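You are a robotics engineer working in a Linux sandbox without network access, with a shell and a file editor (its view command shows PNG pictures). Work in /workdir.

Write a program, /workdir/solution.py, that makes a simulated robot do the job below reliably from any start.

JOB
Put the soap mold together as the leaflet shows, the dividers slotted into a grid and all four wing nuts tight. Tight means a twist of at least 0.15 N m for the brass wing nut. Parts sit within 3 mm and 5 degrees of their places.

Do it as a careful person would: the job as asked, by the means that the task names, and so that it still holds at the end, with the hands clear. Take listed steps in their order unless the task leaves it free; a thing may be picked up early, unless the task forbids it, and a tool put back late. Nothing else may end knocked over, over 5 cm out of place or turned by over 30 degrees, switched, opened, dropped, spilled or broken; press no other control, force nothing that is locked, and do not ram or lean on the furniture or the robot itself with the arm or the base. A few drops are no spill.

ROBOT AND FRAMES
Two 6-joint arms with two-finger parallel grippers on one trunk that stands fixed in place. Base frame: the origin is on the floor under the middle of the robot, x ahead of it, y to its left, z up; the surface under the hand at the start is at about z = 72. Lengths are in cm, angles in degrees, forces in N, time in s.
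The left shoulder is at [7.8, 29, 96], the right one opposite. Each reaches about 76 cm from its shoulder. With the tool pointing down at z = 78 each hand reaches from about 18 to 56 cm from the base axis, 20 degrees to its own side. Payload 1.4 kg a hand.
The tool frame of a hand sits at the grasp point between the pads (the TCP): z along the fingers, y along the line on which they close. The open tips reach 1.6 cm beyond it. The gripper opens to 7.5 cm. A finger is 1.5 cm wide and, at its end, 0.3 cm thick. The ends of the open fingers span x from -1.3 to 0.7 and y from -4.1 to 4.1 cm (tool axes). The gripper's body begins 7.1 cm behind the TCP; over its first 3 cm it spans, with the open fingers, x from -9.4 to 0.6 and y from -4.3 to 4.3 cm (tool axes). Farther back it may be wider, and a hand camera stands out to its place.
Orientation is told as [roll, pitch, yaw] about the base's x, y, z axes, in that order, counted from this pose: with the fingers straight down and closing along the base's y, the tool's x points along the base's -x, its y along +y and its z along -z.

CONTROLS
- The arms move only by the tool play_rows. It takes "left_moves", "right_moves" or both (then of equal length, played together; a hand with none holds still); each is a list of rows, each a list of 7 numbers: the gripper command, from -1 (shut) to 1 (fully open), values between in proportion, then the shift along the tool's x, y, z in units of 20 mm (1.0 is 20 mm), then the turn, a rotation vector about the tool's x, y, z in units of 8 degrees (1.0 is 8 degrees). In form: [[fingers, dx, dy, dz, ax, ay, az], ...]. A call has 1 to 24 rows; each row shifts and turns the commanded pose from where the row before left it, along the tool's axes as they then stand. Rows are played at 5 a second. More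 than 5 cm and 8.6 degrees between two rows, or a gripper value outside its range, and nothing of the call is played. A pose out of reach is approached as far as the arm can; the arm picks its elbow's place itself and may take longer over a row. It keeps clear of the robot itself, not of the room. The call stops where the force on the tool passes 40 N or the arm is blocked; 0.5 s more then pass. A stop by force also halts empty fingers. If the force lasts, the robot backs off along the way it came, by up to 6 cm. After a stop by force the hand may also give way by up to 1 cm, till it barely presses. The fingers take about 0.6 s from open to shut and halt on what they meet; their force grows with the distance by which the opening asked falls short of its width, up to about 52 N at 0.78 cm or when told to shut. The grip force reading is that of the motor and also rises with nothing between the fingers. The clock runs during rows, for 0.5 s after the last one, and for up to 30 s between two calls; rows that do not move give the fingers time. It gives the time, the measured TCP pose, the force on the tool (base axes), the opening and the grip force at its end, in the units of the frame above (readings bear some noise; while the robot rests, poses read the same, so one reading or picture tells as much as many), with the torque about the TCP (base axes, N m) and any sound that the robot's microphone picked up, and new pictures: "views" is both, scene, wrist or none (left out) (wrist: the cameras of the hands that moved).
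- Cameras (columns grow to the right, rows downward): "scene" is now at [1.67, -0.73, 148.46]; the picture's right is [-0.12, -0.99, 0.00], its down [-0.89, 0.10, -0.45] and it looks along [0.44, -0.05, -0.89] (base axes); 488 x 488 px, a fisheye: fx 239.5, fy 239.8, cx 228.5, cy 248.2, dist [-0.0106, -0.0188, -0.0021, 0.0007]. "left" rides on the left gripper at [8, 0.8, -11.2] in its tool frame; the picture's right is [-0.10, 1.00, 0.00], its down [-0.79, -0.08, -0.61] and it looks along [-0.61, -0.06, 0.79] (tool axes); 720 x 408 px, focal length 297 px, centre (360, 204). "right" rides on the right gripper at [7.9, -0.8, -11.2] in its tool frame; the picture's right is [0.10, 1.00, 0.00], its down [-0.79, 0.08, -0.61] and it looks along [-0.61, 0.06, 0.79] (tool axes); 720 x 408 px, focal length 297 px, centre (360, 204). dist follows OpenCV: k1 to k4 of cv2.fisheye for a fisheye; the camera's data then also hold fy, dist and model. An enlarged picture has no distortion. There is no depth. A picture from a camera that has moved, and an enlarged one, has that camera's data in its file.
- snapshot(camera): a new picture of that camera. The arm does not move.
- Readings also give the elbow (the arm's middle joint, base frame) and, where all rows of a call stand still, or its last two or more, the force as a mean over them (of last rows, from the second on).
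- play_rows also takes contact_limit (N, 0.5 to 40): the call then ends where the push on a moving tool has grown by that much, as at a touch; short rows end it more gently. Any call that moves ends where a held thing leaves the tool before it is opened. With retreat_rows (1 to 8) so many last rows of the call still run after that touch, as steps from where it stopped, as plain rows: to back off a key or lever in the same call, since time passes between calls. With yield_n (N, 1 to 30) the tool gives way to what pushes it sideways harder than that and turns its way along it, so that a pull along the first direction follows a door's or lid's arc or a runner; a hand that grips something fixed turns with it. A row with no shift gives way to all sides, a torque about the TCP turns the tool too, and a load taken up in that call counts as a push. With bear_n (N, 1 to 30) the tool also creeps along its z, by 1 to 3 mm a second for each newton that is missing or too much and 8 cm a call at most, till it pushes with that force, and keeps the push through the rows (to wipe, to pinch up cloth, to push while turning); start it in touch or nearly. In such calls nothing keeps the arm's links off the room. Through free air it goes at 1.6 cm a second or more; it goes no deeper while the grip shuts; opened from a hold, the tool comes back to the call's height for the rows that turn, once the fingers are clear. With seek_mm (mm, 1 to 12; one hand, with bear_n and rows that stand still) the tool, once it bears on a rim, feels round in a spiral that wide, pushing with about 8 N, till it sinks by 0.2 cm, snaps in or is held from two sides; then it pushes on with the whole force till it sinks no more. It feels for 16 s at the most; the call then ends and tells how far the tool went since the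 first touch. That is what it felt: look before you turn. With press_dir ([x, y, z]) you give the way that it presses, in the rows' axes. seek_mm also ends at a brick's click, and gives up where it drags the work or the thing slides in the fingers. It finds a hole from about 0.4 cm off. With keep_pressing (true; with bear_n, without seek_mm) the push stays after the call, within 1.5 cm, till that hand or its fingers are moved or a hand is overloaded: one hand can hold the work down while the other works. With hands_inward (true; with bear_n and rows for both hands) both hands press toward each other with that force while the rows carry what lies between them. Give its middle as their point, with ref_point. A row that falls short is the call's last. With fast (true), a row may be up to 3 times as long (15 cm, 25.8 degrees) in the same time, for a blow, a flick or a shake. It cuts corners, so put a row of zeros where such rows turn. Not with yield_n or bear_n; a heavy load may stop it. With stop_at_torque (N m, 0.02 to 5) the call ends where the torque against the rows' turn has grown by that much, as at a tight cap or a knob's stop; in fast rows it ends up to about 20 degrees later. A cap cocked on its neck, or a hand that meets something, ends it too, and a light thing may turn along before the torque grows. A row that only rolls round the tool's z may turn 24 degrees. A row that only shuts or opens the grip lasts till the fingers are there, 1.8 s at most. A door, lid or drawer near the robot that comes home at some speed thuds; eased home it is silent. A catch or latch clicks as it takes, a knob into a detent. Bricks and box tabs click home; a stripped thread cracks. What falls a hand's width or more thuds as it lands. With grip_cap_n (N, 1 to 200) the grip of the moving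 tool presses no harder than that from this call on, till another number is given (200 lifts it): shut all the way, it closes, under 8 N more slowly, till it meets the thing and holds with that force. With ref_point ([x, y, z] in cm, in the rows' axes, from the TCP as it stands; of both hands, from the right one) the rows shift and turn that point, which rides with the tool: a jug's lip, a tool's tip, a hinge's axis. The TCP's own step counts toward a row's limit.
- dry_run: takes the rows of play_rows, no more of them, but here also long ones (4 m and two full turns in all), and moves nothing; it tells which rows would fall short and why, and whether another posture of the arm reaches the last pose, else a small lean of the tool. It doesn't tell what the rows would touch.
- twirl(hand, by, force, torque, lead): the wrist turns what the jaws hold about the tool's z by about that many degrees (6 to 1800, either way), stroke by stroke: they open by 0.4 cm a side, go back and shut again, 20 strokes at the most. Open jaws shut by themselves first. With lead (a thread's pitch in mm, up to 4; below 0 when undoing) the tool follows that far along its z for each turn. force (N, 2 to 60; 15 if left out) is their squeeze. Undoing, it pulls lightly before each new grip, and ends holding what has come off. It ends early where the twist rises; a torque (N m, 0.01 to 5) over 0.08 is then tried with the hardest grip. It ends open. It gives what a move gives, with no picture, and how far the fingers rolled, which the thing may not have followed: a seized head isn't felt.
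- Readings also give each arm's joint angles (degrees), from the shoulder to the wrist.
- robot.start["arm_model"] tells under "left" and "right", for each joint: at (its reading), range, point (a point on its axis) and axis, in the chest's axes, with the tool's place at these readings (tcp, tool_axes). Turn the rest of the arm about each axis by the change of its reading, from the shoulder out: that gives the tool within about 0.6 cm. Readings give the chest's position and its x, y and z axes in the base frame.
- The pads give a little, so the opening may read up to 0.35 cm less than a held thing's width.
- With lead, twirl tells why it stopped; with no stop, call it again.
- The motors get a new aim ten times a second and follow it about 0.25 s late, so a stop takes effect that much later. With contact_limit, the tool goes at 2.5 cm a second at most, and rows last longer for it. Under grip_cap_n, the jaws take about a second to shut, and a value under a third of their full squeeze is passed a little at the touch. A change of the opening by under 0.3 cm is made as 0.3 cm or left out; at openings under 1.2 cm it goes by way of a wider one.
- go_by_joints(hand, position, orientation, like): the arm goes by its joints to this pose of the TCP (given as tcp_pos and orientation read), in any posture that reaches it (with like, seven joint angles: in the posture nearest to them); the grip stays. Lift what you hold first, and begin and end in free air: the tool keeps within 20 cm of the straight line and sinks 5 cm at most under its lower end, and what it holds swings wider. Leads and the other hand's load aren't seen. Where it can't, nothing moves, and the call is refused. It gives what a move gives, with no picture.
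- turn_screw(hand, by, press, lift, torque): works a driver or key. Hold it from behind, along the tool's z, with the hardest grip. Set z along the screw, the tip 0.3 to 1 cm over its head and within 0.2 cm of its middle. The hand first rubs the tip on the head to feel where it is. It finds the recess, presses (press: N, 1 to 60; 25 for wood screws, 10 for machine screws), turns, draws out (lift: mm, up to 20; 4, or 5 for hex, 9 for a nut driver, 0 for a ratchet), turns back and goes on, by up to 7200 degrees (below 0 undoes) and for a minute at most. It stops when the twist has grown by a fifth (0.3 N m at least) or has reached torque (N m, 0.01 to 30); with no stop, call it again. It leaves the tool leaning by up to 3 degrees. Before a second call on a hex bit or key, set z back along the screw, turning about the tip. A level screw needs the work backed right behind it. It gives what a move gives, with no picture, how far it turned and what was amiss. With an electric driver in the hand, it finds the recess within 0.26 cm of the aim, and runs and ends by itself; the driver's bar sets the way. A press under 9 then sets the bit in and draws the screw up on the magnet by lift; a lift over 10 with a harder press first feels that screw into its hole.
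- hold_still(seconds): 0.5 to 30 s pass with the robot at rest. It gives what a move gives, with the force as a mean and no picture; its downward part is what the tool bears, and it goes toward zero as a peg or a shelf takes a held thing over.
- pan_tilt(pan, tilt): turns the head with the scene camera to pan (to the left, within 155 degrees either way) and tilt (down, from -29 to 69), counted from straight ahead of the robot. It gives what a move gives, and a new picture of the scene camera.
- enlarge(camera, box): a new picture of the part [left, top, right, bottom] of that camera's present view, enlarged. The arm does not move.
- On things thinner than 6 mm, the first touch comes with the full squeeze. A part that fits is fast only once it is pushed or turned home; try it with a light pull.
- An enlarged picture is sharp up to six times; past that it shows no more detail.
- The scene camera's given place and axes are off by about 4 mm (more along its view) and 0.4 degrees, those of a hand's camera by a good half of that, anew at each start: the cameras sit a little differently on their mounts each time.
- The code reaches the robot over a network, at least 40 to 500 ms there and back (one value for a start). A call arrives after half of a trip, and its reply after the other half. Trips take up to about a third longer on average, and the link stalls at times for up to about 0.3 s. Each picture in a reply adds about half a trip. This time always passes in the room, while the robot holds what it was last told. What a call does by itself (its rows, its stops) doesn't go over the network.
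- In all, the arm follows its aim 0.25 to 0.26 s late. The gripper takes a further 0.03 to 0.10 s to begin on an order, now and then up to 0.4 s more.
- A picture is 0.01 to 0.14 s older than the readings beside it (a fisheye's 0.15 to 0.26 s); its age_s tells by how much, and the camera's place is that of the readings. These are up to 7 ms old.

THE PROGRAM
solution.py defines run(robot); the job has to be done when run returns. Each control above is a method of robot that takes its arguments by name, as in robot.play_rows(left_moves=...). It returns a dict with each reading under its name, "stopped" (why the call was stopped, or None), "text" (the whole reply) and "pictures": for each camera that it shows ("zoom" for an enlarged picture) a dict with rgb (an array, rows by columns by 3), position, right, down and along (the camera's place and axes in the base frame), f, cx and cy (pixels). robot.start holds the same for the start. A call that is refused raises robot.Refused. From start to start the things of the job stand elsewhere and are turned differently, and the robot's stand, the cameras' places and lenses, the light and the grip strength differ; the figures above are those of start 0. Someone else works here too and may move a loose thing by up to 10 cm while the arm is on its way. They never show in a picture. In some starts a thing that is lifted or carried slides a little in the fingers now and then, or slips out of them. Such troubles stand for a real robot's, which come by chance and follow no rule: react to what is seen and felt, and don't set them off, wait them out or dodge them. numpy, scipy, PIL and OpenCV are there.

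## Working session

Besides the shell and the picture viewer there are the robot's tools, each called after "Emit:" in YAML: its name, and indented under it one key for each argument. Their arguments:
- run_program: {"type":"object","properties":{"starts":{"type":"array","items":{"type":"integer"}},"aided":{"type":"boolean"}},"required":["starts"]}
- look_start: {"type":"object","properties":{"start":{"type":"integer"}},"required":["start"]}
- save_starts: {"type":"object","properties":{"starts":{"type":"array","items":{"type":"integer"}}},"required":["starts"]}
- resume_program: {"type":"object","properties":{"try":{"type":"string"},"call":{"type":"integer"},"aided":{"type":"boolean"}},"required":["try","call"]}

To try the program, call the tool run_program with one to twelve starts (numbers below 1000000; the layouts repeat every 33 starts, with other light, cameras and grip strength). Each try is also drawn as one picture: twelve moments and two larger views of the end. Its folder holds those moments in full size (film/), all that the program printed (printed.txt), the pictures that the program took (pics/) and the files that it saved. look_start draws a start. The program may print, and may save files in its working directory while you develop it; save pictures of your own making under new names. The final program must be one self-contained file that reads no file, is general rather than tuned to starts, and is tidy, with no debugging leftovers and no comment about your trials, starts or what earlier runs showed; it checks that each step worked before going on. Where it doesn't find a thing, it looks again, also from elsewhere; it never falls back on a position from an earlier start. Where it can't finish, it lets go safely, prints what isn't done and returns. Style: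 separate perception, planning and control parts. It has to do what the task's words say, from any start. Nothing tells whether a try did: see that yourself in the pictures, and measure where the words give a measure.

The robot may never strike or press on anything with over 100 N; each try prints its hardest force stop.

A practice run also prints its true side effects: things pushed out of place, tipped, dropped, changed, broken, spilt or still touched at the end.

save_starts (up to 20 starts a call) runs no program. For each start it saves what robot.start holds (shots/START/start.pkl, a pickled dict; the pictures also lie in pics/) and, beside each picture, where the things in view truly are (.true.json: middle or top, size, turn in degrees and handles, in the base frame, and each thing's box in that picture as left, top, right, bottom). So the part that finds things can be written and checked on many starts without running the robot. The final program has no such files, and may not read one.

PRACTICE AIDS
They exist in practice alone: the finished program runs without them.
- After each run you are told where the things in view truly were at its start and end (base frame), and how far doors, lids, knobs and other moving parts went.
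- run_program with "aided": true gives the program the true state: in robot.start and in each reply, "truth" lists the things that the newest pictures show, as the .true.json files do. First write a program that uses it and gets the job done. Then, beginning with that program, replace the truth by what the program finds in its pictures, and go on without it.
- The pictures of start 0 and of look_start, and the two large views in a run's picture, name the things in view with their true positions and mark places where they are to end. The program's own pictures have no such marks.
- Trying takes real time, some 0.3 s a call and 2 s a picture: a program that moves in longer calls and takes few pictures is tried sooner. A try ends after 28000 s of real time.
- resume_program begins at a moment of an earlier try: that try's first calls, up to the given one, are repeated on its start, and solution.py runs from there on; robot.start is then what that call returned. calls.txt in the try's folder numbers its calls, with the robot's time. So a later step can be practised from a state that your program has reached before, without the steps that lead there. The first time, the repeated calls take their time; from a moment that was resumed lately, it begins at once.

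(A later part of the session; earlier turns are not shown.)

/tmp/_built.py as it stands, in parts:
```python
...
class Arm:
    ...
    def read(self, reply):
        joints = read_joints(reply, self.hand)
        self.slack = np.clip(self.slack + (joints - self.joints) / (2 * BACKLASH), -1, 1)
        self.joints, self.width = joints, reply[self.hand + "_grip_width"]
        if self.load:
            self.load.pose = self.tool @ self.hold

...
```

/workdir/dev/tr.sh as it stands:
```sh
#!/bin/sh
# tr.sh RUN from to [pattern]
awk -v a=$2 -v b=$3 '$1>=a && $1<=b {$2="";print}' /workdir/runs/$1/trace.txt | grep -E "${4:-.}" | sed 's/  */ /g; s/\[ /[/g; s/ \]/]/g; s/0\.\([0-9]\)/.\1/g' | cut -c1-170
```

Emit:
run_program:
  starts: [1,2,3,4,5,6,8,9,11,12,13,14]
  aided: true

```text
start 1: the program ran to its end; ended at 1953 s after 1500 calls; force stops 0; side effects: soap nut4 is still touched; picture: runs/036_start1/film.png
truly, at the start (base frame, cm): long mold wall middle [53.5, 7.7, 74.5], turned -5.0 degrees; short mold wall middle [76.3, -38.8, 74.5], turned -8.0 degrees; dark clamp bar middle [36.0, -35.4, 72.6], turned 92.0 degrees; long mold wall middle [60.6, 14.7, 74.5], turned -1.0 degrees; short mold wall middle [44.5, -53.0, 74.5], turned 7.0 degrees; dark clamp bar middle [46.7, 36.2, 72.6], turned -172.0 degrees; long white divider middle [55.6, 28.8, 75.0], turned 1.0 degrees; long white divider middle [55.7, 24.6, 75.0], turned 1.0 degrees; short green divider middle [49.4, -32.6, 75.0], turned 8.0 degrees; short green divider middle [50.0, -36.8, 75.0], turned 8.0 degrees; short green divider middle [50.5, -40.9, 75.0], turned 8.0 degrees; short green divider middle [51.1, -45.1, 75.0], turned 8.0 degrees; brass wing nut middle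 [32.4, -17.0, 72.7], turned -30.0 degrees; brass wing nut middle [39.6, -6.0, 72.7], turned 84.0 degrees; brass wing nut middle [31.1, -27.2, 72.7], turned 130.0 degrees; brass wing nut middle [35.4, 6.6, 72.7], turned -177.0 degrees
truly, at the end (base frame, cm): long mold wall middle [26.2, -3.0, 76.9], turned 86.0 degrees; short mold wall middle [33.7, -14.9, 76.9], turned 176.0 degrees; dark clamp bar middle [33.7, -14.9, 80.0], turned -4.0 degrees; long mold wall middle [42.9, -4.2, 76.9], turned -94.0 degrees; short mold wall middle [35.4, 7.7, 76.9], turned -4.0 degrees; dark clamp bar middle [35.4, 7.6, 80.0], turned 176.0 degrees; long white divider middle [37.1, -3.9, 76.6], turned -94.0 degrees; long white divider middle [32.1, -3.5, 76.6], turned -94.0 degrees; short green divider middle [34.7, -1.5, 76.6], turned -4.0 degrees; short green divider middle [34.1, -10.1, 76.6], turned -5.0 degrees; short green divider middle [34.4, -5.8, 76.6], turned -4.0 degrees; short green divider middle [35.1, 2.8, 76.6], turned -4.0 degrees; brass wing nut middle [38.7, 42.6, 73.0], turned 18.0 degrees; brass wing nut middle [42.3, -15.6, 81.5], turned -103.0 degrees; brass wing nut middle [44.0, 7.2, 82.6], turned -112.0 degrees; soap mold base middle [34.5, -3.7, 76.8], turned -94.0 degrees
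BUDGET 1501 calls 2387 s wall
wall 2387 s, cpu 136 s, 1501 calls

start 2: the program ran to its end; ended at 1820 s after 1500 calls; force stops 0; side effects: soap long2 is still touched; picture: runs/036_start2/film.png
truly, at the start (base frame, cm): long mold wall middle [55.7, 19.3, 74.5], turned -2.0 degrees; short mold wall middle [73.7, -5.5, 74.5], turned 84.0 degrees; dark clamp bar middle [54.8, -47.6, 72.6], turned 151.0 degrees; long mold wall middle [58.0, 23.6, 74.5], turned 0.0 degrees; short mold wall middle [68.4, -31.7, 74.5], turned 120.0 degrees; dark clamp bar middle [60.2, 47.8, 72.6], turned -178.0 degrees; long white divider middle [55.5, 37.1, 75.0], turned -11.0 degrees; long white divider middle [54.6, 32.9, 75.0], turned -11.0 degrees; short green divider middle [52.3, -25.1, 75.0], turned 5.0 degrees; short green divider middle [52.7, -29.2, 75.0], turned 5.0 degrees; short green divider middle [53.1, -33.4, 75.0], turned 5.0 degrees; short green divider middle [53.5, -37.6, 75.0], turned 5.0 degrees; brass wing nut middle [45.6, -5.5, 72.7], turned 34.0 degrees; brass wing nut middle [42.6, 3.4, 72.7], turned 51.0 degrees; brass wing nut middle [41.4, -21.7, 72.7], turned 36.0 degrees; brass wing nut middle [35.9, -0.4, 72.7], turned 128.0 degrees
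truly, at the end (base frame, cm): long mold wall middle [27.7, -1.7, 76.9], turned 90.0 degrees; short mold wall middle [35.9, -13.2, 76.9], turned 179.0 degrees; dark clamp bar middle [54.8, -47.6, 72.6], turned 151.0 degrees; long mold wall middle [44.3, -1.9, 76.9], turned -90.0 degrees; short mold wall middle [36.1, 9.5, 76.9], turned 179.0 degrees; dark clamp bar middle [60.2, 47.8, 72.6], turned -178.0 degrees; long white divider middle [33.6, -1.9, 81.6], turned -91.0 degrees; short green divider middle [52.3, -25.1, 75.0], turned 5.0 degrees; short green divider middle [52.7, -29.2, 75.0], turned 5.0 degrees; short green divider middle [53.1, -33.4, 75.0], turned 5.0 degrees; short green divider middle [53.5, -37.6, 75.0], turned 5.0 degrees; brass wing nut middle [41.4, -21.7, 72.7], turned 36.0 degrees; soap mold base middle [36.0, -1.9, 76.8], turned -90.0 degrees; wide divider holder middle [52.9, -31.3, 73.0], turned -85.0 degrees
BUDGET 1501 calls 1874 s wall
wall 1874 s, cpu 120 s, 1501 calls

start 3: the program ran to its end; ended at 499 s after 276 calls; force stops 0; side effects: none; picture: runs/036_start3/film.png
truly, at the start (base frame, cm): long mold wall middle [57.0, 18.9, 74.5], turned -2.0 degrees; short mold wall middle [36.7, 1.9, 74.5], turned 102.0 degrees; dark clamp bar middle [56.9, -49.1, 72.6], turned -5.0 degrees; long mold wall middle [47.3, 24.4, 74.5], turned 3.0 degrees; short mold wall middle [61.6, -32.1, 74.5], turned 83.0 degrees; dark clamp bar middle [39.0, 43.7, 72.6], turned 129.0 degrees; long white divider middle [59.4, 37.1, 75.0], turned 7.0 degrees; long white divider middle [59.9, 33.0, 75.0], turned 7.0 degrees; short green divider middle [47.3, -22.6, 75.0], turned -9.0 degrees; short green divider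 middle [46.7, -26.7, 75.0], turned -9.0 degrees; short green divider middle [46.0, -30.9, 75.0], turned -9.0 degrees; short green divider middle [45.3, -35.0, 75.0], turned -9.0 degrees; brass wing nut middle [34.1, -10.3, 72.7], turned -91.0 degrees; brass wing nut middle [29.1, -14.4, 72.7], turned -142.0 degrees; brass wing nut middle [31.2, 3.2, 72.7], turned -98.0 degrees; brass wing nut middle [53.4, -42.5, 72.7], turned -15.0 degrees
truly, at the end (base frame, cm): long mold wall middle [44.3, 1.7, 76.9], turned -92.0 degrees; short mold wall middle [36.2, 13.2, 76.9], turned -2.0 degrees; dark clamp bar middle [56.9, -49.1, 72.6], turned -5.0 degrees; long mold wall middle [27.6, 2.1, 76.9], turned 88.0 degrees; short mold wall middle [65.5, -32.7, 72.7], turned 85.0 degrees; dark clamp bar middle [39.0, 43.7, 72.6], turned 129.0 degrees; long white divider middle [59.4, 37.1, 75.0], turned 7.0 degrees; long white divider middle [59.9, 33.0, 75.0], turned 7.0 degrees; short green divider middle [47.3, -22.6, 75.0], turned -9.0 degrees; short green divider middle [46.7, -26.7, 75.0], turned -9.0 degrees; short green divider middle [46.0, -30.9, 75.0], turned -9.0 degrees; short green divider middle [45.3, -35.0, 75.0], turned -9.0 degrees; brass wing nut middle [35.5, -42.9, 73.0], turned 155.0 degrees; brass wing nut middle [29.6, -45.9, 73.0], turned 141.0 degrees; brass wing nut middle [44.2, -42.7, 73.0], turned 113.0 degrees; brass wing nut middle [53.4, -42.5, 72.7], turned -15.0 degrees
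EXC ValueError('need at least one array to concatenate') [('_logged_look', 2867), ('look', 2125), ('_match', 2153), ('fit', 642), ('<genexpr>', 642), ('__init__', 507)]
wall 545 s, cpu 75 s, 277 calls

start 4: the program ran to its end; ended at 1928 s after 1104 calls; force stops 0; side effects: none; picture: runs/036_start4/film.png
truly, at the start (base frame, cm): long mold wall middle [45.5, 6.5, 74.5], turned -3.0 degrees; short mold wall middle [57.9, -38.3, 74.5], turned 81.0 degrees; dark clamp bar middle [47.5, -58.6, 72.6], turned -135.0 degrees; long mold wall middle [57.1, 13.3, 74.5], turned 4.0 degrees; short mold wall middle [64.9, -39.1, 74.5], turned -78.0 degrees; dark clamp bar middle [34.0, 34.1, 72.6], turned -66.0 degrees; long white divider middle [53.4, 26.6, 75.0], turned 6.0 degrees; long white divider middle [53.9, 22.4, 75.0], turned 6.0 degrees; short green divider middle [47.1, -32.7, 75.0], turned -21.0 degrees; short green divider middle [45.6, -36.6, 75.0], turned -21.0 degrees; short green divider middle [44.1, -40.5, 75.0], turned -21.0 degrees; short green divider middle [42.6, -44.5, 75.0], turned -21.0 degrees; brass wing nut middle [72.9, 6.9, 72.7], turned -7.0 degrees; brass wing nut middle [38.3, -23.0, 72.7], turned -94.0 degrees; brass wing nut middle [35.5, -1.8, 72.7], turned 48.0 degrees; brass wing nut middle [34.3, -9.2, 72.7], turned -153.0 degrees
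truly, at the end (base frame, cm): long mold wall middle [27.3, -10.4, 76.9], turned 90.0 degrees; short mold wall middle [35.6, -21.8, 76.9], turned 180.0 degrees; dark clamp bar middle [35.7, -21.7, 80.0], turned 0.0 degrees; long mold wall middle [44.0, -10.5, 76.9], turned -90.0 degrees; dark clamp bar middle [35.7, 0.9, 80.0], turned 179.0 degrees; long white divider middle [38.1, -10.6, 76.6], turned -90.0 degrees; long white divider middle [33.2, -10.6, 76.6], turned -90.0 degrees; short green divider middle [35.6, -4.1, 76.6], turned 0.0 degrees; short green divider middle [35.6, -8.4, 76.6], turned -1.0 degrees; short green divider middle [35.6, -12.8, 76.6], turned 0.0 degrees; short green divider middle [35.6, -17.0, 76.6], turned 0.0 degrees; brass wing nut middle [27.0, -21.7, 81.5], turned -122.0 degrees; turner motor middle [43.0, 64.5, 75.8], turned -90.0 degrees; brown setting egg middle [42.7, 73.0, 75.8], turned -90.0 degrees; wide divider holder middle [44.8, -38.6, 73.0], turned -111.0 degrees; white setting egg middle [42.7, 80.5, 75.8], turned -90.0 degrees
Not done, because no way to take the nut. Still to fit: 1 x nut; nuts not tight: 1.
wall 2249 s, cpu 191 s, 1105 calls

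start 5: the program ran to its end; ended at 1545 s after 1500 calls; force stops 0; side effects: soap bar2 is still touched; picture: runs/036_start5/film.png
truly, at the start (base frame, cm): long mold wall middle [54.8, 10.9, 74.5], turned 1.0 degrees; short mold wall middle [54.3, -34.6, 74.5], turned -90.0 degrees; dark clamp bar middle [46.8, -53.9, 72.6], turned -17.0 degrees; long mold wall middle [52.9, 16.3, 74.5], turned -1.0 degrees; short mold wall middle [70.5, -36.5, 74.5], turned -49.0 degrees; dark clamp bar middle [45.9, 37.8, 72.6], turned 8.0 degrees; long white divider middle [44.8, 27.7, 75.0], turned -14.0 degrees; long white divider middle [43.8, 23.7, 75.0], turned -14.0 degrees; short green divider middle [42.6, -27.2, 75.0], turned 6.0 degrees; short green divider middle [43.0, -31.4, 75.0], turned 6.0 degrees; short green divider middle [43.4, -35.5, 75.0], turned 6.0 degrees; short green divider middle [43.9, -39.7, 75.0], turned 6.0 degrees; brass wing nut middle [39.9, -4.4, 72.7], turned -94.0 degrees; brass wing nut middle [23.8, 3.8, 72.7], turned -141.0 degrees; brass wing nut middle [29.2, 0.7, 72.7], turned 54.0 degrees; brass wing nut middle [34.0, -20.3, 72.7], turned -30.0 degrees
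truly, at the end (base frame, cm): long mold wall middle [43.5, -7.0, 76.9], turned -91.0 degrees; short mold wall middle [35.0, -18.2, 76.9], turned 179.0 degrees; dark clamp bar middle [34.9, -18.1, 80.0], turned -1.0 degrees; long mold wall middle [26.8, -6.7, 76.9], turned 89.0 degrees; short mold wall middle [35.3, 4.5, 76.9], turned -1.0 degrees; dark clamp bar middle [32.7, 4.8, 82.9], turned -1.0 degrees; long white divider middle [37.6, -6.8, 76.6], turned -91.0 degrees; long white divider middle [32.7, -6.8, 76.6], turned -91.0 degrees; short green divider middle [35.2, -0.3, 76.6], turned -1.0 degrees; short green divider middle [35.2, -4.6, 76.6], turned -1.0 degrees; short green divider middle [35.0, -13.3, 76.6], turned -1.0 degrees; short green divider middle [35.1, -9.0, 76.6], turned -1.0 degrees; brass wing nut middle [33.4, -46.0, 73.0], turned 157.0 degrees; brass wing nut middle [33.7, 17.1, 73.0], turned 156.0 degrees; soap mold base middle [35.2, -6.8, 76.8], turned -91.0 degrees; narrow divider holder middle [44.3, 25.6, 73.0], turned -104.0 degrees
BUDGET 1501 calls 1692 s wall
wall 1692 s, cpu 135 s, 1501 calls

start 6: the program ran to its end; ended at 1951 s after 1294 calls; force stops 0; side effects: none; picture: runs/036_start6/film.png
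truly, at the start (base frame, cm): long mold wall middle [34.0, -0.6, 74.5], turned 65.0 degrees; short mold wall middle [64.5, -33.9, 74.5], turned -109.0 degrees; dark clamp bar middle [57.2, -58.6, 72.6], turned -167.0 degrees; long mold wall middle [48.2, 17.8, 74.5], turned -3.0 degrees; short mold wall middle [76.7, -42.1, 74.5], turned -109.0 degrees; dark clamp bar middle [55.8, 43.9, 72.6], turned -40.0 degrees; long white divider middle [51.1, 28.4, 75.0], turned 5.0 degrees; long white divider middle [51.5, 24.2, 75.0], turned 5.0 degrees; short green divider middle [44.4, -29.7, 75.0], turned 1.0 degrees; short green divider middle [44.5, -33.9, 75.0], turned 1.0 degrees; short green divider middle [44.6, -38.1, 75.0], turned 1.0 degrees; short green divider middle [44.7, -42.3, 75.0], turned 1.0 degrees; brass wing nut middle [46.3, 4.5, 72.7], turned 107.0 degrees; brass wing nut middle [46.3, -17.0, 72.7], turned -59.0 degrees; brass wing nut middle [46.7, 12.5, 72.7], turned -1.0 degrees; brass wing nut middle [40.3, -20.9, 72.7], turned -122.0 degrees
truly, at the end (base frame, cm): long mold wall middle [30.3, 0.5, 76.9], turned 91.0 degrees; short mold wall middle [38.8, -10.7, 76.9], turned -179.0 degrees; dark clamp bar middle [38.8, -10.7, 80.0], turned -179.0 degrees; long mold wall middle [47.1, 0.7, 76.9], turned -89.0 degrees; dark clamp bar middle [38.6, 11.8, 80.0], turned 1.0 degrees; long white divider middle [41.1, 0.7, 76.6], turned -89.0 degrees; long white divider middle [36.2, 0.6, 76.6], turned -89.0 degrees; short green divider middle [38.5, 7.2, 76.6], turned 1.0 degrees; short green divider middle [38.6, 2.8, 76.6], turned 1.0 degrees; short green divider middle [38.7, -1.5, 76.6], turned 1.0 degrees; short green divider middle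 [38.7, -5.8, 76.6], turned 1.0 degrees; brass wing nut middle [30.0, 11.7, 81.5], turned -153.0 degrees; brass wing nut middle [47.4, -10.6, 81.5], turned -68.0 degrees; brass wing nut middle [47.2, 12.0, 81.5], turned 46.0 degrees; turner motor middle [48.0, 69.5, 75.8], turned -90.0 degrees; wide divider holder middle [44.5, -35.4, 73.0], turned -89.0 degrees
The mold is together and all four wing nuts are tight.
wall 2444 s, cpu 146 s, 1295 calls

start 8: the program ran to its end; ended at 1812 s after 1207 calls; force stops 0; side effects: none; picture: runs/036_start8/film.png
truly, at the start (base frame, cm): long mold wall middle [53.0, 9.8, 74.5], turned -2.0 degrees; short mold wall middle [57.9, -37.4, 74.5], turned -89.0 degrees; dark clamp bar middle [68.2, -54.2, 72.6], turned -18.0 degrees; long mold wall middle [57.8, 14.3, 74.5], turned -180.0 degrees; short mold wall middle [67.7, -40.7, 74.5], turned 43.0 degrees; dark clamp bar middle [56.9, 34.7, 72.6], turned 32.0 degrees; long white divider middle [43.9, 24.4, 75.0], turned -3.0 degrees; long white divider middle [43.6, 20.2, 75.0], turned -3.0 degrees; short green divider middle [47.9, -32.3, 75.0], turned -2.0 degrees; short green divider middle [47.8, -36.5, 75.0], turned -2.0 degrees; short green divider middle [47.6, -40.7, 75.0], turned -2.0 degrees; short green divider middle [47.5, -44.9, 75.0], turned -2.0 degrees; brass wing nut middle [33.8, -16.0, 72.7], turned 92.0 degrees; brass wing nut middle [35.1, -5.9, 72.7], turned -14.0 degrees; brass wing nut middle [40.5, -19.3, 72.7], turned -131.0 degrees; narrow divider holder middle [43.8, 22.3, 73.0], turned -93.0 degrees
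truly, at the end (base frame, cm): long mold wall middle [43.8, -8.0, 76.9], turned -92.0 degrees; dark clamp bar middle [35.1, -19.0, 80.0], turned -2.0 degrees; long mold wall middle [27.1, -7.4, 76.9], turned 88.0 degrees; short mold wall middle [35.0, -19.0, 76.9], turned 178.0 degrees; dark clamp bar middle [35.7, 3.5, 80.0], turned -2.0 degrees; long white divider middle [37.9, -7.9, 76.6], turned -92.0 degrees; long white divider middle [33.0, -7.7, 76.6], turned -92.0 degrees; short green divider middle [35.2, -14.2, 76.6], turned -3.0 degrees; short green divider middle [35.3, -9.9, 76.6], turned -2.0 degrees; brass wing nut middle [43.7, -19.2, 81.5], turned 86.0 degrees; brass wing nut middle [69.0, -24.6, 72.7], turned 136.0 degrees; brass wing nut middle [31.4, -15.2, 75.8], turned 73.0 degrees; turner motor middle [43.0, 64.5, 75.8], turned -90.0 degrees; brown setting egg middle [42.7, 73.0, 75.8], turned -90.0 degrees; white setting egg middle [42.7, 80.5, 75.8], turned -90.0 degrees; black thumb nut middle [51.0, 65.0, 72.7], turned -90.0 degrees
EXC ValueError('need at least one array to concatenate') [('_logged_look', 2867), ('look', 2125), ('_match', 2153), ('fit', 642), ('<genexpr>', 642), ('__init__', 507)]
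wall 2138 s, cpu 147 s, 1208 calls

start 9: the program ran to its end; ended at 841 s after 639 calls; force stops 0; side effects: none; picture: runs/036_start9/film.png
truly, at the start (base frame, cm): long mold wall middle [56.5, 22.2, 74.5], turned -5.0 degrees; short mold wall middle [59.1, -27.2, 74.5], turned 73.0 degrees; dark clamp bar middle [46.6, -38.5, 72.6], turned 179.0 degrees; long mold wall middle [60.5, 28.0, 74.5], turned -1.0 degrees; short mold wall middle [67.5, -24.3, 74.5], turned 82.0 degrees; dark clamp bar middle [67.6, 52.2, 72.6], turned -53.0 degrees; long white divider middle [52.3, 39.3, 75.0], turned 0.0 degrees; long white divider middle [52.3, 35.1, 75.0], turned 0.0 degrees; short green divider middle [45.6, -19.7, 75.0], turned 1.0 degrees; short green divider middle [45.7, -23.9, 75.0], turned 1.0 degrees; short green divider middle [45.7, -28.1, 75.0], turned 1.0 degrees; short green divider middle [45.8, -32.3, 75.0], turned 1.0 degrees; brass wing nut middle [38.6, -2.8, 72.7], turned -36.0 degrees; brass wing nut middle [26.1, -7.3, 72.7], turned 179.0 degrees; brass wing nut middle [30.3, 6.5, 72.7], turned 132.0 degrees; brass wing nut middle [39.1, 9.9, 72.7], turned -68.0 degrees
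truly, at the end (base frame, cm): long mold wall middle [27.3, 1.4, 76.9], turned 91.0 degrees; short mold wall middle [35.8, -9.8, 76.9], turned -179.0 degrees; dark clamp bar middle [46.6, -38.5, 72.6], turned 179.0 degrees; long mold wall middle [44.1, 1.6, 76.9], turned -89.0 degrees; short mold wall middle [35.4, 12.8, 76.9], turned 1.0 degrees; dark clamp bar middle [67.6, 52.2, 72.6], turned -53.0 degrees; long white divider middle [38.1, 1.4, 76.6], turned -89.0 degrees; long white divider middle [33.2, 1.4, 76.6], turned -89.0 degrees; short green divider middle [35.6, 8.0, 76.6], turned 0.0 degrees; short green divider middle [35.6, 3.6, 76.6], turned 0.0 degrees; short green divider middle [35.7, -0.7, 76.6], turned 0.0 degrees; short green divider middle [35.7, -5.0, 76.6], turned 0.0 degrees; brass wing nut middle [29.7, -40.4, 73.0], turned 161.0 degrees; turner motor middle [43.0, 79.5, 75.8], turned -90.0 degrees
Not done, because no way to take the green divider. Still to fit: 1 x green divider, 2 x bar, 4 x nut; nuts not tight: 4.
wall 944 s, cpu 96 s, 640 calls

start 11: the program ran to its end; ended at 1947 s after 1500 calls; force stops 0; side effects: soap nut4 is still touched; picture: runs/036_start11/film.png
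truly, at the start (base frame, cm): long mold wall middle [52.9, 22.5, 74.5], turned 174.0 degrees; short mold wall middle [65.6, -32.4, 74.5], turned -130.0 degrees; dark clamp bar middle [47.8, -43.3, 72.6], turned -11.0 degrees; long mold wall middle [55.5, 28.9, 74.5], turned -4.0 degrees; short mold wall middle [33.2, -28.0, 74.5], turned -111.0 degrees; dark clamp bar middle [39.0, 49.6, 72.6], turned 35.0 degrees; long white divider middle [52.0, 39.1, 75.0], turned 0.0 degrees; long white divider middle [52.0, 34.9, 75.0], turned 0.0 degrees; short green divider middle [46.5, -19.4, 75.0], turned 2.0 degrees; short green divider middle [46.7, -23.6, 75.0], turned 2.0 degrees; short green divider middle [46.8, -27.8, 75.0], turned 2.0 degrees; short green divider middle [46.9, -32.0, 75.0], turned 2.0 degrees; brass wing nut middle [32.7, -9.4, 72.7], turned 80.0 degrees; brass wing nut middle [29.8, 21.9, 72.7], turned 73.0 degrees; brass wing nut middle [24.6, -10.3, 72.7], turned -3.0 degrees; brass wing nut middle [29.1, 5.6, 72.7], turned -150.0 degrees
truly, at the end (base frame, cm): long mold wall middle [26.2, 0.3, 76.9], turned 92.0 degrees; short mold wall middle [34.2, 11.9, 76.9], turned 2.0 degrees; dark clamp bar middle [34.8, -10.9, 80.0], turned 2.0 degrees; long mold wall middle [42.8, 0.8, 76.9], turned -88.0 degrees; short mold wall middle [34.9, -10.8, 76.9], turned -178.0 degrees; dark clamp bar middle [34.1, 11.7, 80.0], turned 2.0 degrees; long white divider middle [37.0, 0.7, 76.6], turned -88.0 degrees; long white divider middle [32.1, 0.5, 76.6], turned -88.0 degrees; short green divider middle [34.3, 7.1, 76.6], turned 2.0 degrees; short green divider middle [34.5, 2.7, 76.6], turned 2.0 degrees; short green divider middle [34.6, -1.6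, 76.6], turned 2.0 degrees; short green divider middle [34.8, -6.0, 76.6], turned 2.0 degrees; brass wing nut middle [42.7, 12.0, 81.5], turned 178.0 degrees; brass wing nut middle [26.3, -11.1, 81.7], turned 141.0 degrees; soap mold base middle [34.5, 0.5, 76.8], turned -88.0 degrees; wide divider holder middle [46.7, -25.3, 73.0], turned -87.0 degrees
BUDGET 1501 calls 2360 s wall
wall 2360 s, cpu 131 s, 1501 calls

start 12: the program ran to its end; ended at 2224 s after 1500 calls; force stops 0; side effects: soap nut2 is still touched; picture: runs/036_start12/film.png
truly, at the start (base frame, cm): long mold wall middle [52.7, 27.9, 74.5], turned -6.0 degrees; short mold wall middle [55.5, -23.6, 74.5], turned -96.0 degrees; dark clamp bar middle [30.9, -31.9, 72.6], turned 100.0 degrees; long mold wall middle [53.0, 33.6, 74.5], turned 0.0 degrees; short mold wall middle [69.9, -20.4, 74.5], turned 14.0 degrees; dark clamp bar middle [48.2, 51.4, 72.6], turned -180.0 degrees; long white divider middle [46.5, 45.1, 75.0], turned 2.0 degrees; long white divider middle [46.6, 40.9, 75.0], turned 2.0 degrees; short green divider middle [44.1, -13.6, 75.0], turned 5.0 degrees; short green divider middle [44.4, -17.8, 75.0], turned 5.0 degrees; short green divider middle [44.8, -22.0, 75.0], turned 5.0 degrees; short green divider middle [45.1, -26.2, 75.0], turned 5.0 degrees; brass wing nut middle [35.4, 27.9, 72.7], turned -26.0 degrees; brass wing nut middle [37.6, 0.2, 72.7], turned -15.0 degrees; brass wing nut middle [68.3, 8.7, 72.7], turned -94.0 degrees; brass wing nut middle [28.9, -18.5, 72.7], turned 130.0 degrees
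truly, at the end (base frame, cm): long mold wall middle [26.1, 6.6, 76.9], turned 92.0 degrees; dark clamp bar middle [34.8, -4.6, 80.0], turned -178.0 degrees; long mold wall middle [42.8, 7.1, 76.9], turned -88.0 degrees; short mold wall middle [34.0, 18.2, 76.9], turned 2.0 degrees; dark clamp bar middle [34.1, 18.1, 80.0], turned -178.0 degrees; long white divider middle [36.9, 6.9, 76.6], turned -88.0 degrees; long white divider middle [32.0, 6.7, 76.6], turned -88.0 degrees; short green divider middle [34.2, 13.3, 76.6], turned 2.0 degrees; short green divider middle [34.5, 4.6, 76.6], turned 2.0 degrees; short green divider middle [34.4, 8.9, 76.6], turned 2.0 degrees; brass wing nut middle [35.4, 27.9, 72.7], turned -26.0 degrees; brass wing nut middle [42.8, 18.3, 82.0], turned 82.0 degrees; brass wing nut middle [68.3, 8.7, 72.7], turned -94.0 degrees; soap mold base middle [34.5, 6.8, 76.8], turned -88.0 degrees; narrow divider holder middle [46.6, 43.0, 73.0], turned -88.0 degrees; wide divider holder middle [44.6, -19.8, 73.0], turned -85.0 degrees
BUDGET 1501 calls 2208 s wall
wall 2208 s, cpu 135 s, 1501 calls

start 13: the program ran to its end; ended at 359 s after 176 calls; force stops 0; side effects: none; picture: runs/036_start13/film.png
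truly, at the start (base frame, cm): long mold wall middle [54.0, 17.9, 74.5], turned -1.0 degrees; short mold wall middle [65.7, -49.6, 74.5], turned 151.0 degrees; dark clamp bar middle [32.0, -25.4, 72.6], turned -98.0 degrees; long mold wall middle [52.2, 23.1, 74.5], turned -5.0 degrees; short mold wall middle [70.4, -29.8, 74.5], turned -86.0 degrees; dark clamp bar middle [61.0, 45.2, 72.6], turned -40.0 degrees; long white divider middle [52.0, 34.1, 75.0], turned 0.0 degrees; long white divider middle [52.0, 29.9, 75.0], turned 0.0 degrees; short green divider middle [52.3, -25.2, 75.0], turned -7.0 degrees; short green divider middle [51.8, -29.4, 75.0], turned -7.0 degrees; short green divider middle [51.3, -33.5, 75.0], turned -7.0 degrees; short green divider middle [50.8, -37.7, 75.0], turned -7.0 degrees; brass wing nut middle [38.4, 12.9, 72.7], turned -126.0 degrees; brass wing nut middle [40.4, 5.4, 72.7], turned 112.0 degrees; brass wing nut middle [33.3, 10.8, 72.7], turned -126.0 degrees; brass wing nut middle [53.7, -43.8, 72.7], turned -18.0 degrees
truly, at the end (base frame, cm): long mold wall middle [23.8, 29.5, 73.1], turned 121.0 degrees; short mold wall middle [65.7, -49.6, 74.5], turned 151.0 degrees; dark clamp bar middle [32.0, -25.4, 72.6], turned -98.0 degrees; long mold wall middle [45.1, 0.5, 76.9], turned -92.0 degrees; short mold wall middle [70.4, -29.8, 74.5], turned -86.0 degrees; dark clamp bar middle [61.0, 45.2, 72.6], turned -40.0 degrees; long white divider middle [52.0, 34.1, 75.0], turned 0.0 degrees; long white divider middle [52.0, 29.9, 75.0], turned 0.0 degrees; short green divider middle [52.3, -25.2, 75.0], turned -7.0 degrees; short green divider middle [51.8, -29.4, 75.0], turned -7.0 degrees; short green divider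 middle [51.3, -33.5, 75.0], turned -7.0 degrees; short green divider middle [50.8, -37.7, 75.0], turned -7.0 degrees; brass wing nut middle [39.3, 40.9, 73.0], turned 21.0 degrees; brass wing nut middle [27.3, 43.7, 73.0], turned -125.0 degrees; brass wing nut middle [33.4, 35.2, 73.0], turned -1.0 degrees; brass wing nut middle [53.7, -43.8, 72.7], turned -18.0 degrees
EXC ValueError('need at least one array to concatenate') [('_logged_look', 2867), ('look', 2125), ('_match', 2153), ('fit', 642), ('<genexpr>', 642), ('__init__', 507)]
wall 414 s, cpu 66 s, 177 calls

start 14: the program ran to its end; ended at 2236 s after 1500 calls; force stops 0; side effects: soap cross4 is still touched; picture: runs/036_start14/film.png
truly, at the start (base frame, cm): long mold wall middle [43.5, 14.1, 74.5], turned -2.0 degrees; short mold wall middle [80.5, -34.9, 74.5], turned 119.0 degrees; dark clamp bar middle [55.0, -47.6, 72.6], turned -9.0 degrees; long mold wall middle [46.6, 18.8, 74.5], turned -2.0 degrees; short mold wall middle [50.8, -55.9, 74.5], turned 178.0 degrees; dark clamp bar middle [70.5, 35.9, 72.6], turned 112.0 degrees; long white divider middle [48.1, 29.5, 75.0], turned 9.0 degrees; long white divider middle [48.8, 25.3, 75.0], turned 9.0 degrees; short green divider middle [56.2, -27.9, 75.0], turned 15.0 degrees; short green divider middle [57.3, -32.0, 75.0], turned 15.0 degrees; short green divider middle [58.4, -36.0, 75.0], turned 15.0 degrees; short green divider middle [59.5, -40.1, 75.0], turned 15.0 degrees; brass wing nut middle [34.1, -1.9, 72.7], turned -79.0 degrees; brass wing nut middle [40.1, 3.2, 72.7], turned -125.0 degrees; brass wing nut middle [41.6, -9.2, 72.7], turned 137.0 degrees; brass wing nut middle [39.3, -24.5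, 72.7], turned 23.0 degrees
truly, at the end (base frame, cm): long mold wall middle [28.1, -2.2, 76.9], turned 90.0 degrees; short mold wall middle [36.3, 9.2, 76.9], turned 0.0 degrees; long mold wall middle [44.7, -2.1, 76.9], turned -90.0 degrees; short mold wall middle [36.5, -13.5, 76.9], turned -180.0 degrees; dark clamp bar middle [70.5, 35.9, 72.6], turned 112.0 degrees; long white divider middle [38.9, -2.1, 76.6], turned -90.0 degrees; long white divider middle [34.0, -2.1, 76.6], turned -90.0 degrees; short green divider middle [36.4, -4.2, 76.6], turned 0.0 degrees; short green divider middle [36.5, -8.6, 76.6], turned 0.0 degrees; short green divider middle [58.3, -35.8, 75.0], turned 15.0 degrees; short green divider middle [37.3, 0.0, 79.9], turned 0.0 degrees; brass wing nut middle [39.3, -24.5, 72.7], turned 23.0 degrees; soap mold base middle [36.3, -2.2, 76.8], turned -90.0 degrees; narrow divider holder middle [48.4, 27.4, 73.0], turned -81.0 degrees; wide divider holder middle [57.8, -33.8, 73.0], turned -75.0 degrees; turner motor middle [48.0, 69.5, 75.8], turned -90.0 degrees
BUDGET 1501 calls 2895 s wall
wall 2895 s, cpu 134 s, 1501 calls
```

```bash
cd /workdir; cat > dev/sum.py <<'E'
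import sys,re,glob
for d in sorted(glob.glob('/workdir/runs/%s_*'%sys.argv[1]),key=lambda d:int(d.split('start')[-1])):
    if len(sys.argv)>2 and d.split('start')[-1] not in sys.argv[2:]: continue
    out=[];taps=0;hand='';last=None
    try: L=open(d+'/trace.txt').read().splitlines()
    except FileNotFoundError: continue
    for l in L:
        w=l.split()
        if len(w)<3: continue
        if w[2]=='tap': taps+=1
        elif w[2]=='take': hand=w[3][0]
        elif w[2]=='FITTED': out.append('%s%s%d'%(w[3][0].upper(),hand,taps));taps=0
        elif w[2]=='set': out.append('.')
        elif w[2]=='TIGHT': out.append('T')
        elif w[2] in('TROUBLE','FURTHER'):
            t=' '.join(w[3:]).replace('the ','')[:44]
            if t!=last or not out[-1].startswith('['): out.append('[%s%s %s]'%(w[0],'/t%d'%taps if taps else '',t))
            last=t;taps=0
    print(d.split('start')[-1]+':',' '.join(out).replace('. ','.'),'+t%d'%taps if taps else '')
E
python3 dev/sum.py 036
```

```text
1: ....Ll2 Ll1 Sr1 .Sr6 Wl1 Wl1 Gr1 Gr1 Gr5 [447/t4 green divider sticks on way to its seat] Gr8 Bl14 [803/t28 bar does not go into its seat] Br4 Nr28 T [1367/t28 nut does not go into its seat] +t18
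2: .[37 nut is not where it was] ..[84 left arm was stopped: stopped in row 4 (left] Ll15 .Lr1 .Sr2 .Sr6 [566/t28 white divider does not go into its seat] +t1
3: ....Ll7 .Lr3 Sl1 [259 short wall has slipped out of fingers] [269 short wall is not where it was] 
4: ...Ll2 .Lr5 .Sr3 Sr1 Wl1 Wl1 [371/t3 green divider sticks on way to its seat] Gr1 Gr1 Gr1 Gr1 Br4 Bl22 Nr3 T .Nr1 [897 fingers did not close well on nut in mold] T .Nr3 T [1102 no way to take nut] 
5: ....Ll4 .Ll1 Sr1 .Sr1 Wl4 Wl1 Gr2 Gr1 Gr1 Gr1 Br2 [644/t28 bar does not go into its seat] +t8
6: ...[71 nut did not come to sit well in fingers] .Lr1 Ll1 Sr5 .Sl8 Wl3 Wl6 Gr1 [492/t6 green divider sticks on way to its seat] Gr2 Gr4 Gr2 Bl1 Br1 Nr5 T Nl8 T Nl4 T .Nr3 T T [1266 fingers did not close well on nut in mold] T T 
8: ...Ll1 Ll2 Sr1 .Sr1 Wl3 Wl1 Gr5 [348/t1 green divider sticks on way to its seat] Gr8 Gr1 Gr1 Bl2 .Br6 Nr2 T .[931/t28 nut does not go into its seat] Nl8 T Nr12 [1200 nut has not stayed in mold] 
9: ....Ll2 .Ll5 Sr2 .Sl4 Wl13 Wl18 Gr1 Gr1 [596/t2 green divider has not stayed in mold] Gr1 [632 no way to take green divider] 
11: ...Ll3 Ll2 Sr20 .Sl18 Wl8 Wl3 Gr5 Gr1 [707/t13 green divider sticks on way to its seat] Gr9 Gr1 [1008/t28 bar does not go into its seat] Br1 Bl14 Nl1 T Nr4 T Nr5 
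12: .[233/t28 long wall does not go into its seat] Ll1 .Ll16 [743/t28 short wall does not go into its seat] Sr5 .Sl6 Wl5 Wl1 Gr1 Gr1 Gr1 Gr1 [1201 bar is not where it was] Bl1 Br7 .Nr1 T .Nl1 
13: ...Ll1 .[138 long wall has slipped out of fingers] [148 long wall is not where it was] 
14: ..[60 nut is not where it was] .[93 a path leaves arm's reach] Ll5 .Ll5 Sr2 .Sl20 Wl6 Wl1 [518/t1 green divider sticks on way to its seat] Gr1 Gr1 [597/t1 green divider sticks on way to its seat] [802/t28 green divider does not go into its seat] [1262/t5 green divider sticks on way to its seat] +t1
```

```bash
cd /workdir; sh dev/tr.sh 036_start12 60 180 | cut -c1-200; echo; sh dev/tr.sh 036_start2 380 470
```

```text
64 tap [0. 0.] False [.04 -0. .69 .06 0. .35] [.04 -.06 .26 .03 -.06 -.15] [.02 -.08 .25 .02 -.08 -.11] err [-.09 .11 -.08] t1
70 tap [-0. 0.] False [.01 -.03 .34 .02 -.03 .23] [.27 -.24 .07 .27 -.24 .07] [.31 -.27 .06 .33 -.27 .1] err [-.02 .16 -.07] t1
73 tap [0. -.04] False [.01 -.05 .41 .04 -.05 .35] [.25 -.21 .09 .25 -.21 .1] [.22 -.22 .02 .22 -.22 0.] err [.01 .2 -.03] t0
78 tap [.04 .05] False [-0. .08 .44 .01 .08 .27] [.2 -.08 .17 .2 -.08 .09] [.26 -.15 .1 .25 -.15 .07] err [-.08 .07 -.06] t1
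81 align .86 .74 [-.05 -.13 -.1 -.09 -.14 -.08] [.02 -.01 -.1] err [.04 .09 -.08] t0 -18.0
87 tap [-.08 -.01] False [.07 -.09 .54 .09 -.09 .33] [.09 -.09 .18 .11 -.09 -.06] [.26 -.21 .13 .28 -.2 -.02] err [-.05 .01 -.09] t1
91 tap [.08 -.05] False [.02 -.03 .41 .01 -.03 .36] [.22 -.13 .02 .3 -.13 -.04] [.27 -.2 -.01 .34 -.2 -.01] err [-.03 .02 -.06] t1
98 tap [-.03 .1] False [0. .05 .63 -.04 .05 .43] [.12 -.05 .18 .06 -.05 -.01] [.12 -.03 .1 .09 -.03 -.08] err [-.1 .07 -.14] t0
101 tap [-.05 -.1] False [-.07 -.05 .37 -.09 -.05 .39] [.23 -.35 .13 .21 -.35 .37] [.18 -.36 -.06 .15 -.36 .12] err [-.05 .08 -.11] t1
104 align .86 .75 [-.01 -.07 .01 0. -.07 .08] [-.03 -.01 -.13] err [.1 .06 -.15] t0 -18.0
110 tap [.11 .04] False [.06 -.03 .5 .08 -.03 .51] [.31 -.1 .17 .36 -.1 .16] [.44 -.2 .12 .48 -.2 .2] err [.02 .03 .01] t1
117 tap [-.12 .05] False [-.09 0. .43 -.01 .01 .33] [.06 -.1 .1 .05 -.1 -.03] [.04 -.13 .1 .03 -.13 -.02] err [-.06 .09 -.01] t0
124 tap [.06 -.12] False [-.04 -.01 .52 -.01 -.01 .39] [.15 -.28 -.02 .19 -.27 .06] [.2 -.29 .02 .26 -.29 .11] err [.03 .05 .02] t0
131 tap [.04 .14] False [-.02 .18 .54 -.04 .18 .25] [.28 -.02 .25 .26 -.02 .06] [.28 -.03 .21 .25 -.03 .05] err [-.06 .08 -.02] t1
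134 align .86 .74 [-.13 .04 -.08 -.1 .04 -.01] [-.03 -.02 -.28] err [.1 .07 -.14] t0 -17.0
138 tap [-.13 -.07] False [-.17 -.08 .39 -.18 -.08 .53] [.15 -.23 .18 .15 -.23 .43] [.15 -.28 .11 .13 -.28 .4] err [.02 -.03 .01] t1
145 tap [.15 -.03] False [.15 -.01 .47 .17 -.01 .42] [.36 -.11 -.03 .4 -.11 -.01] [.36 -.13 .01 .4 -.13 .02] err [-.04 .1 -.03] t1
149 tap [-.09 .13] False [-.08 .1 .24 -.09 .1 .12] [.04 .03 .09 .02 .03 -.01] [.02 .01 .04 -0. .01 -.02] err [.01 .03 .06] t0
156 tap [-.02 -.17] False [.02 -.21 .37 .05 -.21 .58] [.2 -.35 .03 .23 -.35 .32] [.18 -.37 0. .18 -.37 .29] err [-.02 -.01 0.] t1
159 align .86 .74 [-.02 .04 -.27 .07 .04 -.25] [-.01 -.02 -.26] err [.03 .07 -.15] t0 -17.0
164 tap [.13 .11] False [.13 .15 .56 .09 .15 .45] [.08 .11 .07 .02 .11 -.13] [.06 .08 .06 -.01 .08 -.11] err [-.07 .09 -.07] t0
171 tap [-.18 .01] False [-.16 .08 .43 -.12 .08 .42] [-.17 -.03 -.09 -.16 -.03 -.09] [-.18 -.06 -.05 -.18 -.06 -.04] err [-.05 .07 -.19] t1
176 tap [.13 -.13] False [.17 -.12 .24 .18 -.12 .31] [.35 -.2 .08 .37 -.2 .18] [.43 -.23 .05 .48 -.23 .26] err [-.07 .11 -.09] t1
180 tap [-.01 .19] False [-.01 .15 .45 -.01 .15 .31] [.04 .11 .13 -.01 .11 -.12] [.01 .15 .16 -.01 .15 -.09] err [-.11 .05 -.11] t1

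382 seen .65 [.08 -0. .24 -0.] .03
382 FITTED short wall ([36.0, -13.2, 76.9], 18.0, 0)
382 plan white divider .06 [54.49 33.71 75.]
385 inspect .45
385 take left white divider [.03 .06 0. 0. 0. -.04] skew [0. 0. 0.]
386 down [-.01 -.07 -.03] [.03 .23 -.02 -.1]
387 shut .32 [.04 -.04 .08]
391 align .58 .65 [-.01 -.16 1.09 -.1 -.16 .69] [-.04 .34 .56] err [.05 -.05 .04] t1 -6.0
394 align .59 .62 [-.03 .06 -.07 -.1 .06 -.08] [-.03 .34 .47] err [.02 .01 -.02] t0 -2.0
399 tap [0. 0.] False [.01 .01 .34 -.03 .01 .38] [.03 -.03 0. -.01 -.03 0.] [.01 -.05 .02 -.04 -.05 .03] err [-.03 -.1 .02] t0
405 tap [-0. 0.] False [.04 -.04 .26 .03 -.04 .21] [-.01 .04 -.06 -.03 .04 -.26] [-.02 .03 -.04 -.03 .03 -.24] err [-.13 -.04 -.04] t1
410 tap [0. -.04] False [.03 -.03 .46 .01 -.03 .47] [.09 -.11 .02 .08 -.11 .06] [.13 -.12 -0. .14 -.12 .06] err [.02 -.06 .03] t0
416 tap [.04 .05] False [.05 .04 .35 .03 .04 .22] [.09 0. -.06 .08 0. -.24] [.09 -0. -.06 .08 0. -.23] err [-.12 -.07 -.04] t1
419 align .59 .61 [-.04 .14 -.15 .02 .14 -.33] [-.03 .33 .62] err [-.01 -.03 .01] t0 -3.0
423 tap [-.08 -.01] False [-.08 -.02 .47 -.15 -.02 .56] [-.08 -.01 -.08 .04 -.01 -.18] [-.07 -.08 -.09 .04 -.08 -.15] err [-.11 -.03 -.02] t0
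428 tap [.08 -.05] False [.06 -.02 .33 .06 -.02 .32] [.01 .12 -.07 .02 .12 -.24] [-.06 .19 -.04 -.07 .19 -.29] err [-.06 -.08 -.06] t1
433 tap [-.03 .1] False [-.01 .08 .32 -.03 .08 .23] [-.06 .12 -.07 -.08 .12 -.26] [-.06 .1 -.06 -.08 .1 -.24] err [-.06 .03 -.05] t1
437 tap [-.05 -.1] False [-0. -.1 .38 -.01 -.1 .49] [.13 -.23 .01 .12 -.23 .15] [.13 -.24 .02 .12 -.24 .17] err [-.09 .02 -0.] t1
440 align .57 .65 [.11 -.11 .12 .16 -.11 .06] [-.03 .35 .84] err [.02 -.06 .04] t0 -3.0
446 tap [.11 .04] False [.14 -.01 .38 .09 -.01 .17] [.12 0. .02 .07 .01 -.26] [.13 .02 .04 .08 .02 -.25] err [-0. -.06 .09] t1
453 tap [-.12 .05] False [-.06 -.04 .25 -.07 -.04 .39] [-.13 .04 .02 -.14 .04 .04] [-.17 .05 .05 -.18 .05 .05] err [.03 -.1 .05] t0
459 tap [.06 -.12] False [.08 -.11 .37 .05 -.11 .37] [.1 -.09 -.03 .09 -.09 -.11] [.09 -.09 -.01 .06 -.09 -.1] err [-.04 -.05 .05] t0
466 tap [.04 .14] False [-.02 .16 .39 -.03 .16 .3] [0. .17 -.02 0. .17 -.12] [-.01 .21 .01 -.03 .21 -.12] err [-.03 -.15 .05] t1
469 align .59 .63 [-.04 .26 -.07 -.05 .26 -.28] [-.02 .33 1.07] err [-.04 -.01 -.03] t1 -2.0
```

```bash
cd /workdir; cat dev/calls.py
```

```text
import pickle,sys,numpy as np
np.set_printoptions(precision=2,suppress=True,linewidth=220)
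L=pickle.load(open('/workdir/runs/%s/log.pkl'%sys.argv[1],'rb'))
a,b=int(sys.argv[2]),int(sys.argv[3])
for i in range(a,min(b+1,len(L))):
    n,kw,r,_=L[i]
    hs=[h for h in('left','right') if h+'_moves' in kw or kw.get('hand')==h]
    if not hs: print(i,n,kw if n!='start' else '');continue
    for h in hs:
        print(i,'%.0fs'%r['time'],n[:4],h[0],len(kw.get(h+'_moves',[])),{k:v for k,v in kw.items() if 'moves' not in k} or '','p',r[h+'_tcp_pos'],'o',r[h+'_orientation'],'j',r[h+'_joint angles'],'F',r[h+'_ft_force'],'T',r[h+'_ft_torque'],'w',r[h+'_grip_width'],r[h+'_gripper_force'],r['stopped'] or '')
    if len(sys.argv)>4: print('   ',[l for l in r['text'].split('\n') if not l.startswith(('left_','right_','time','chest','head','truth'))])
```

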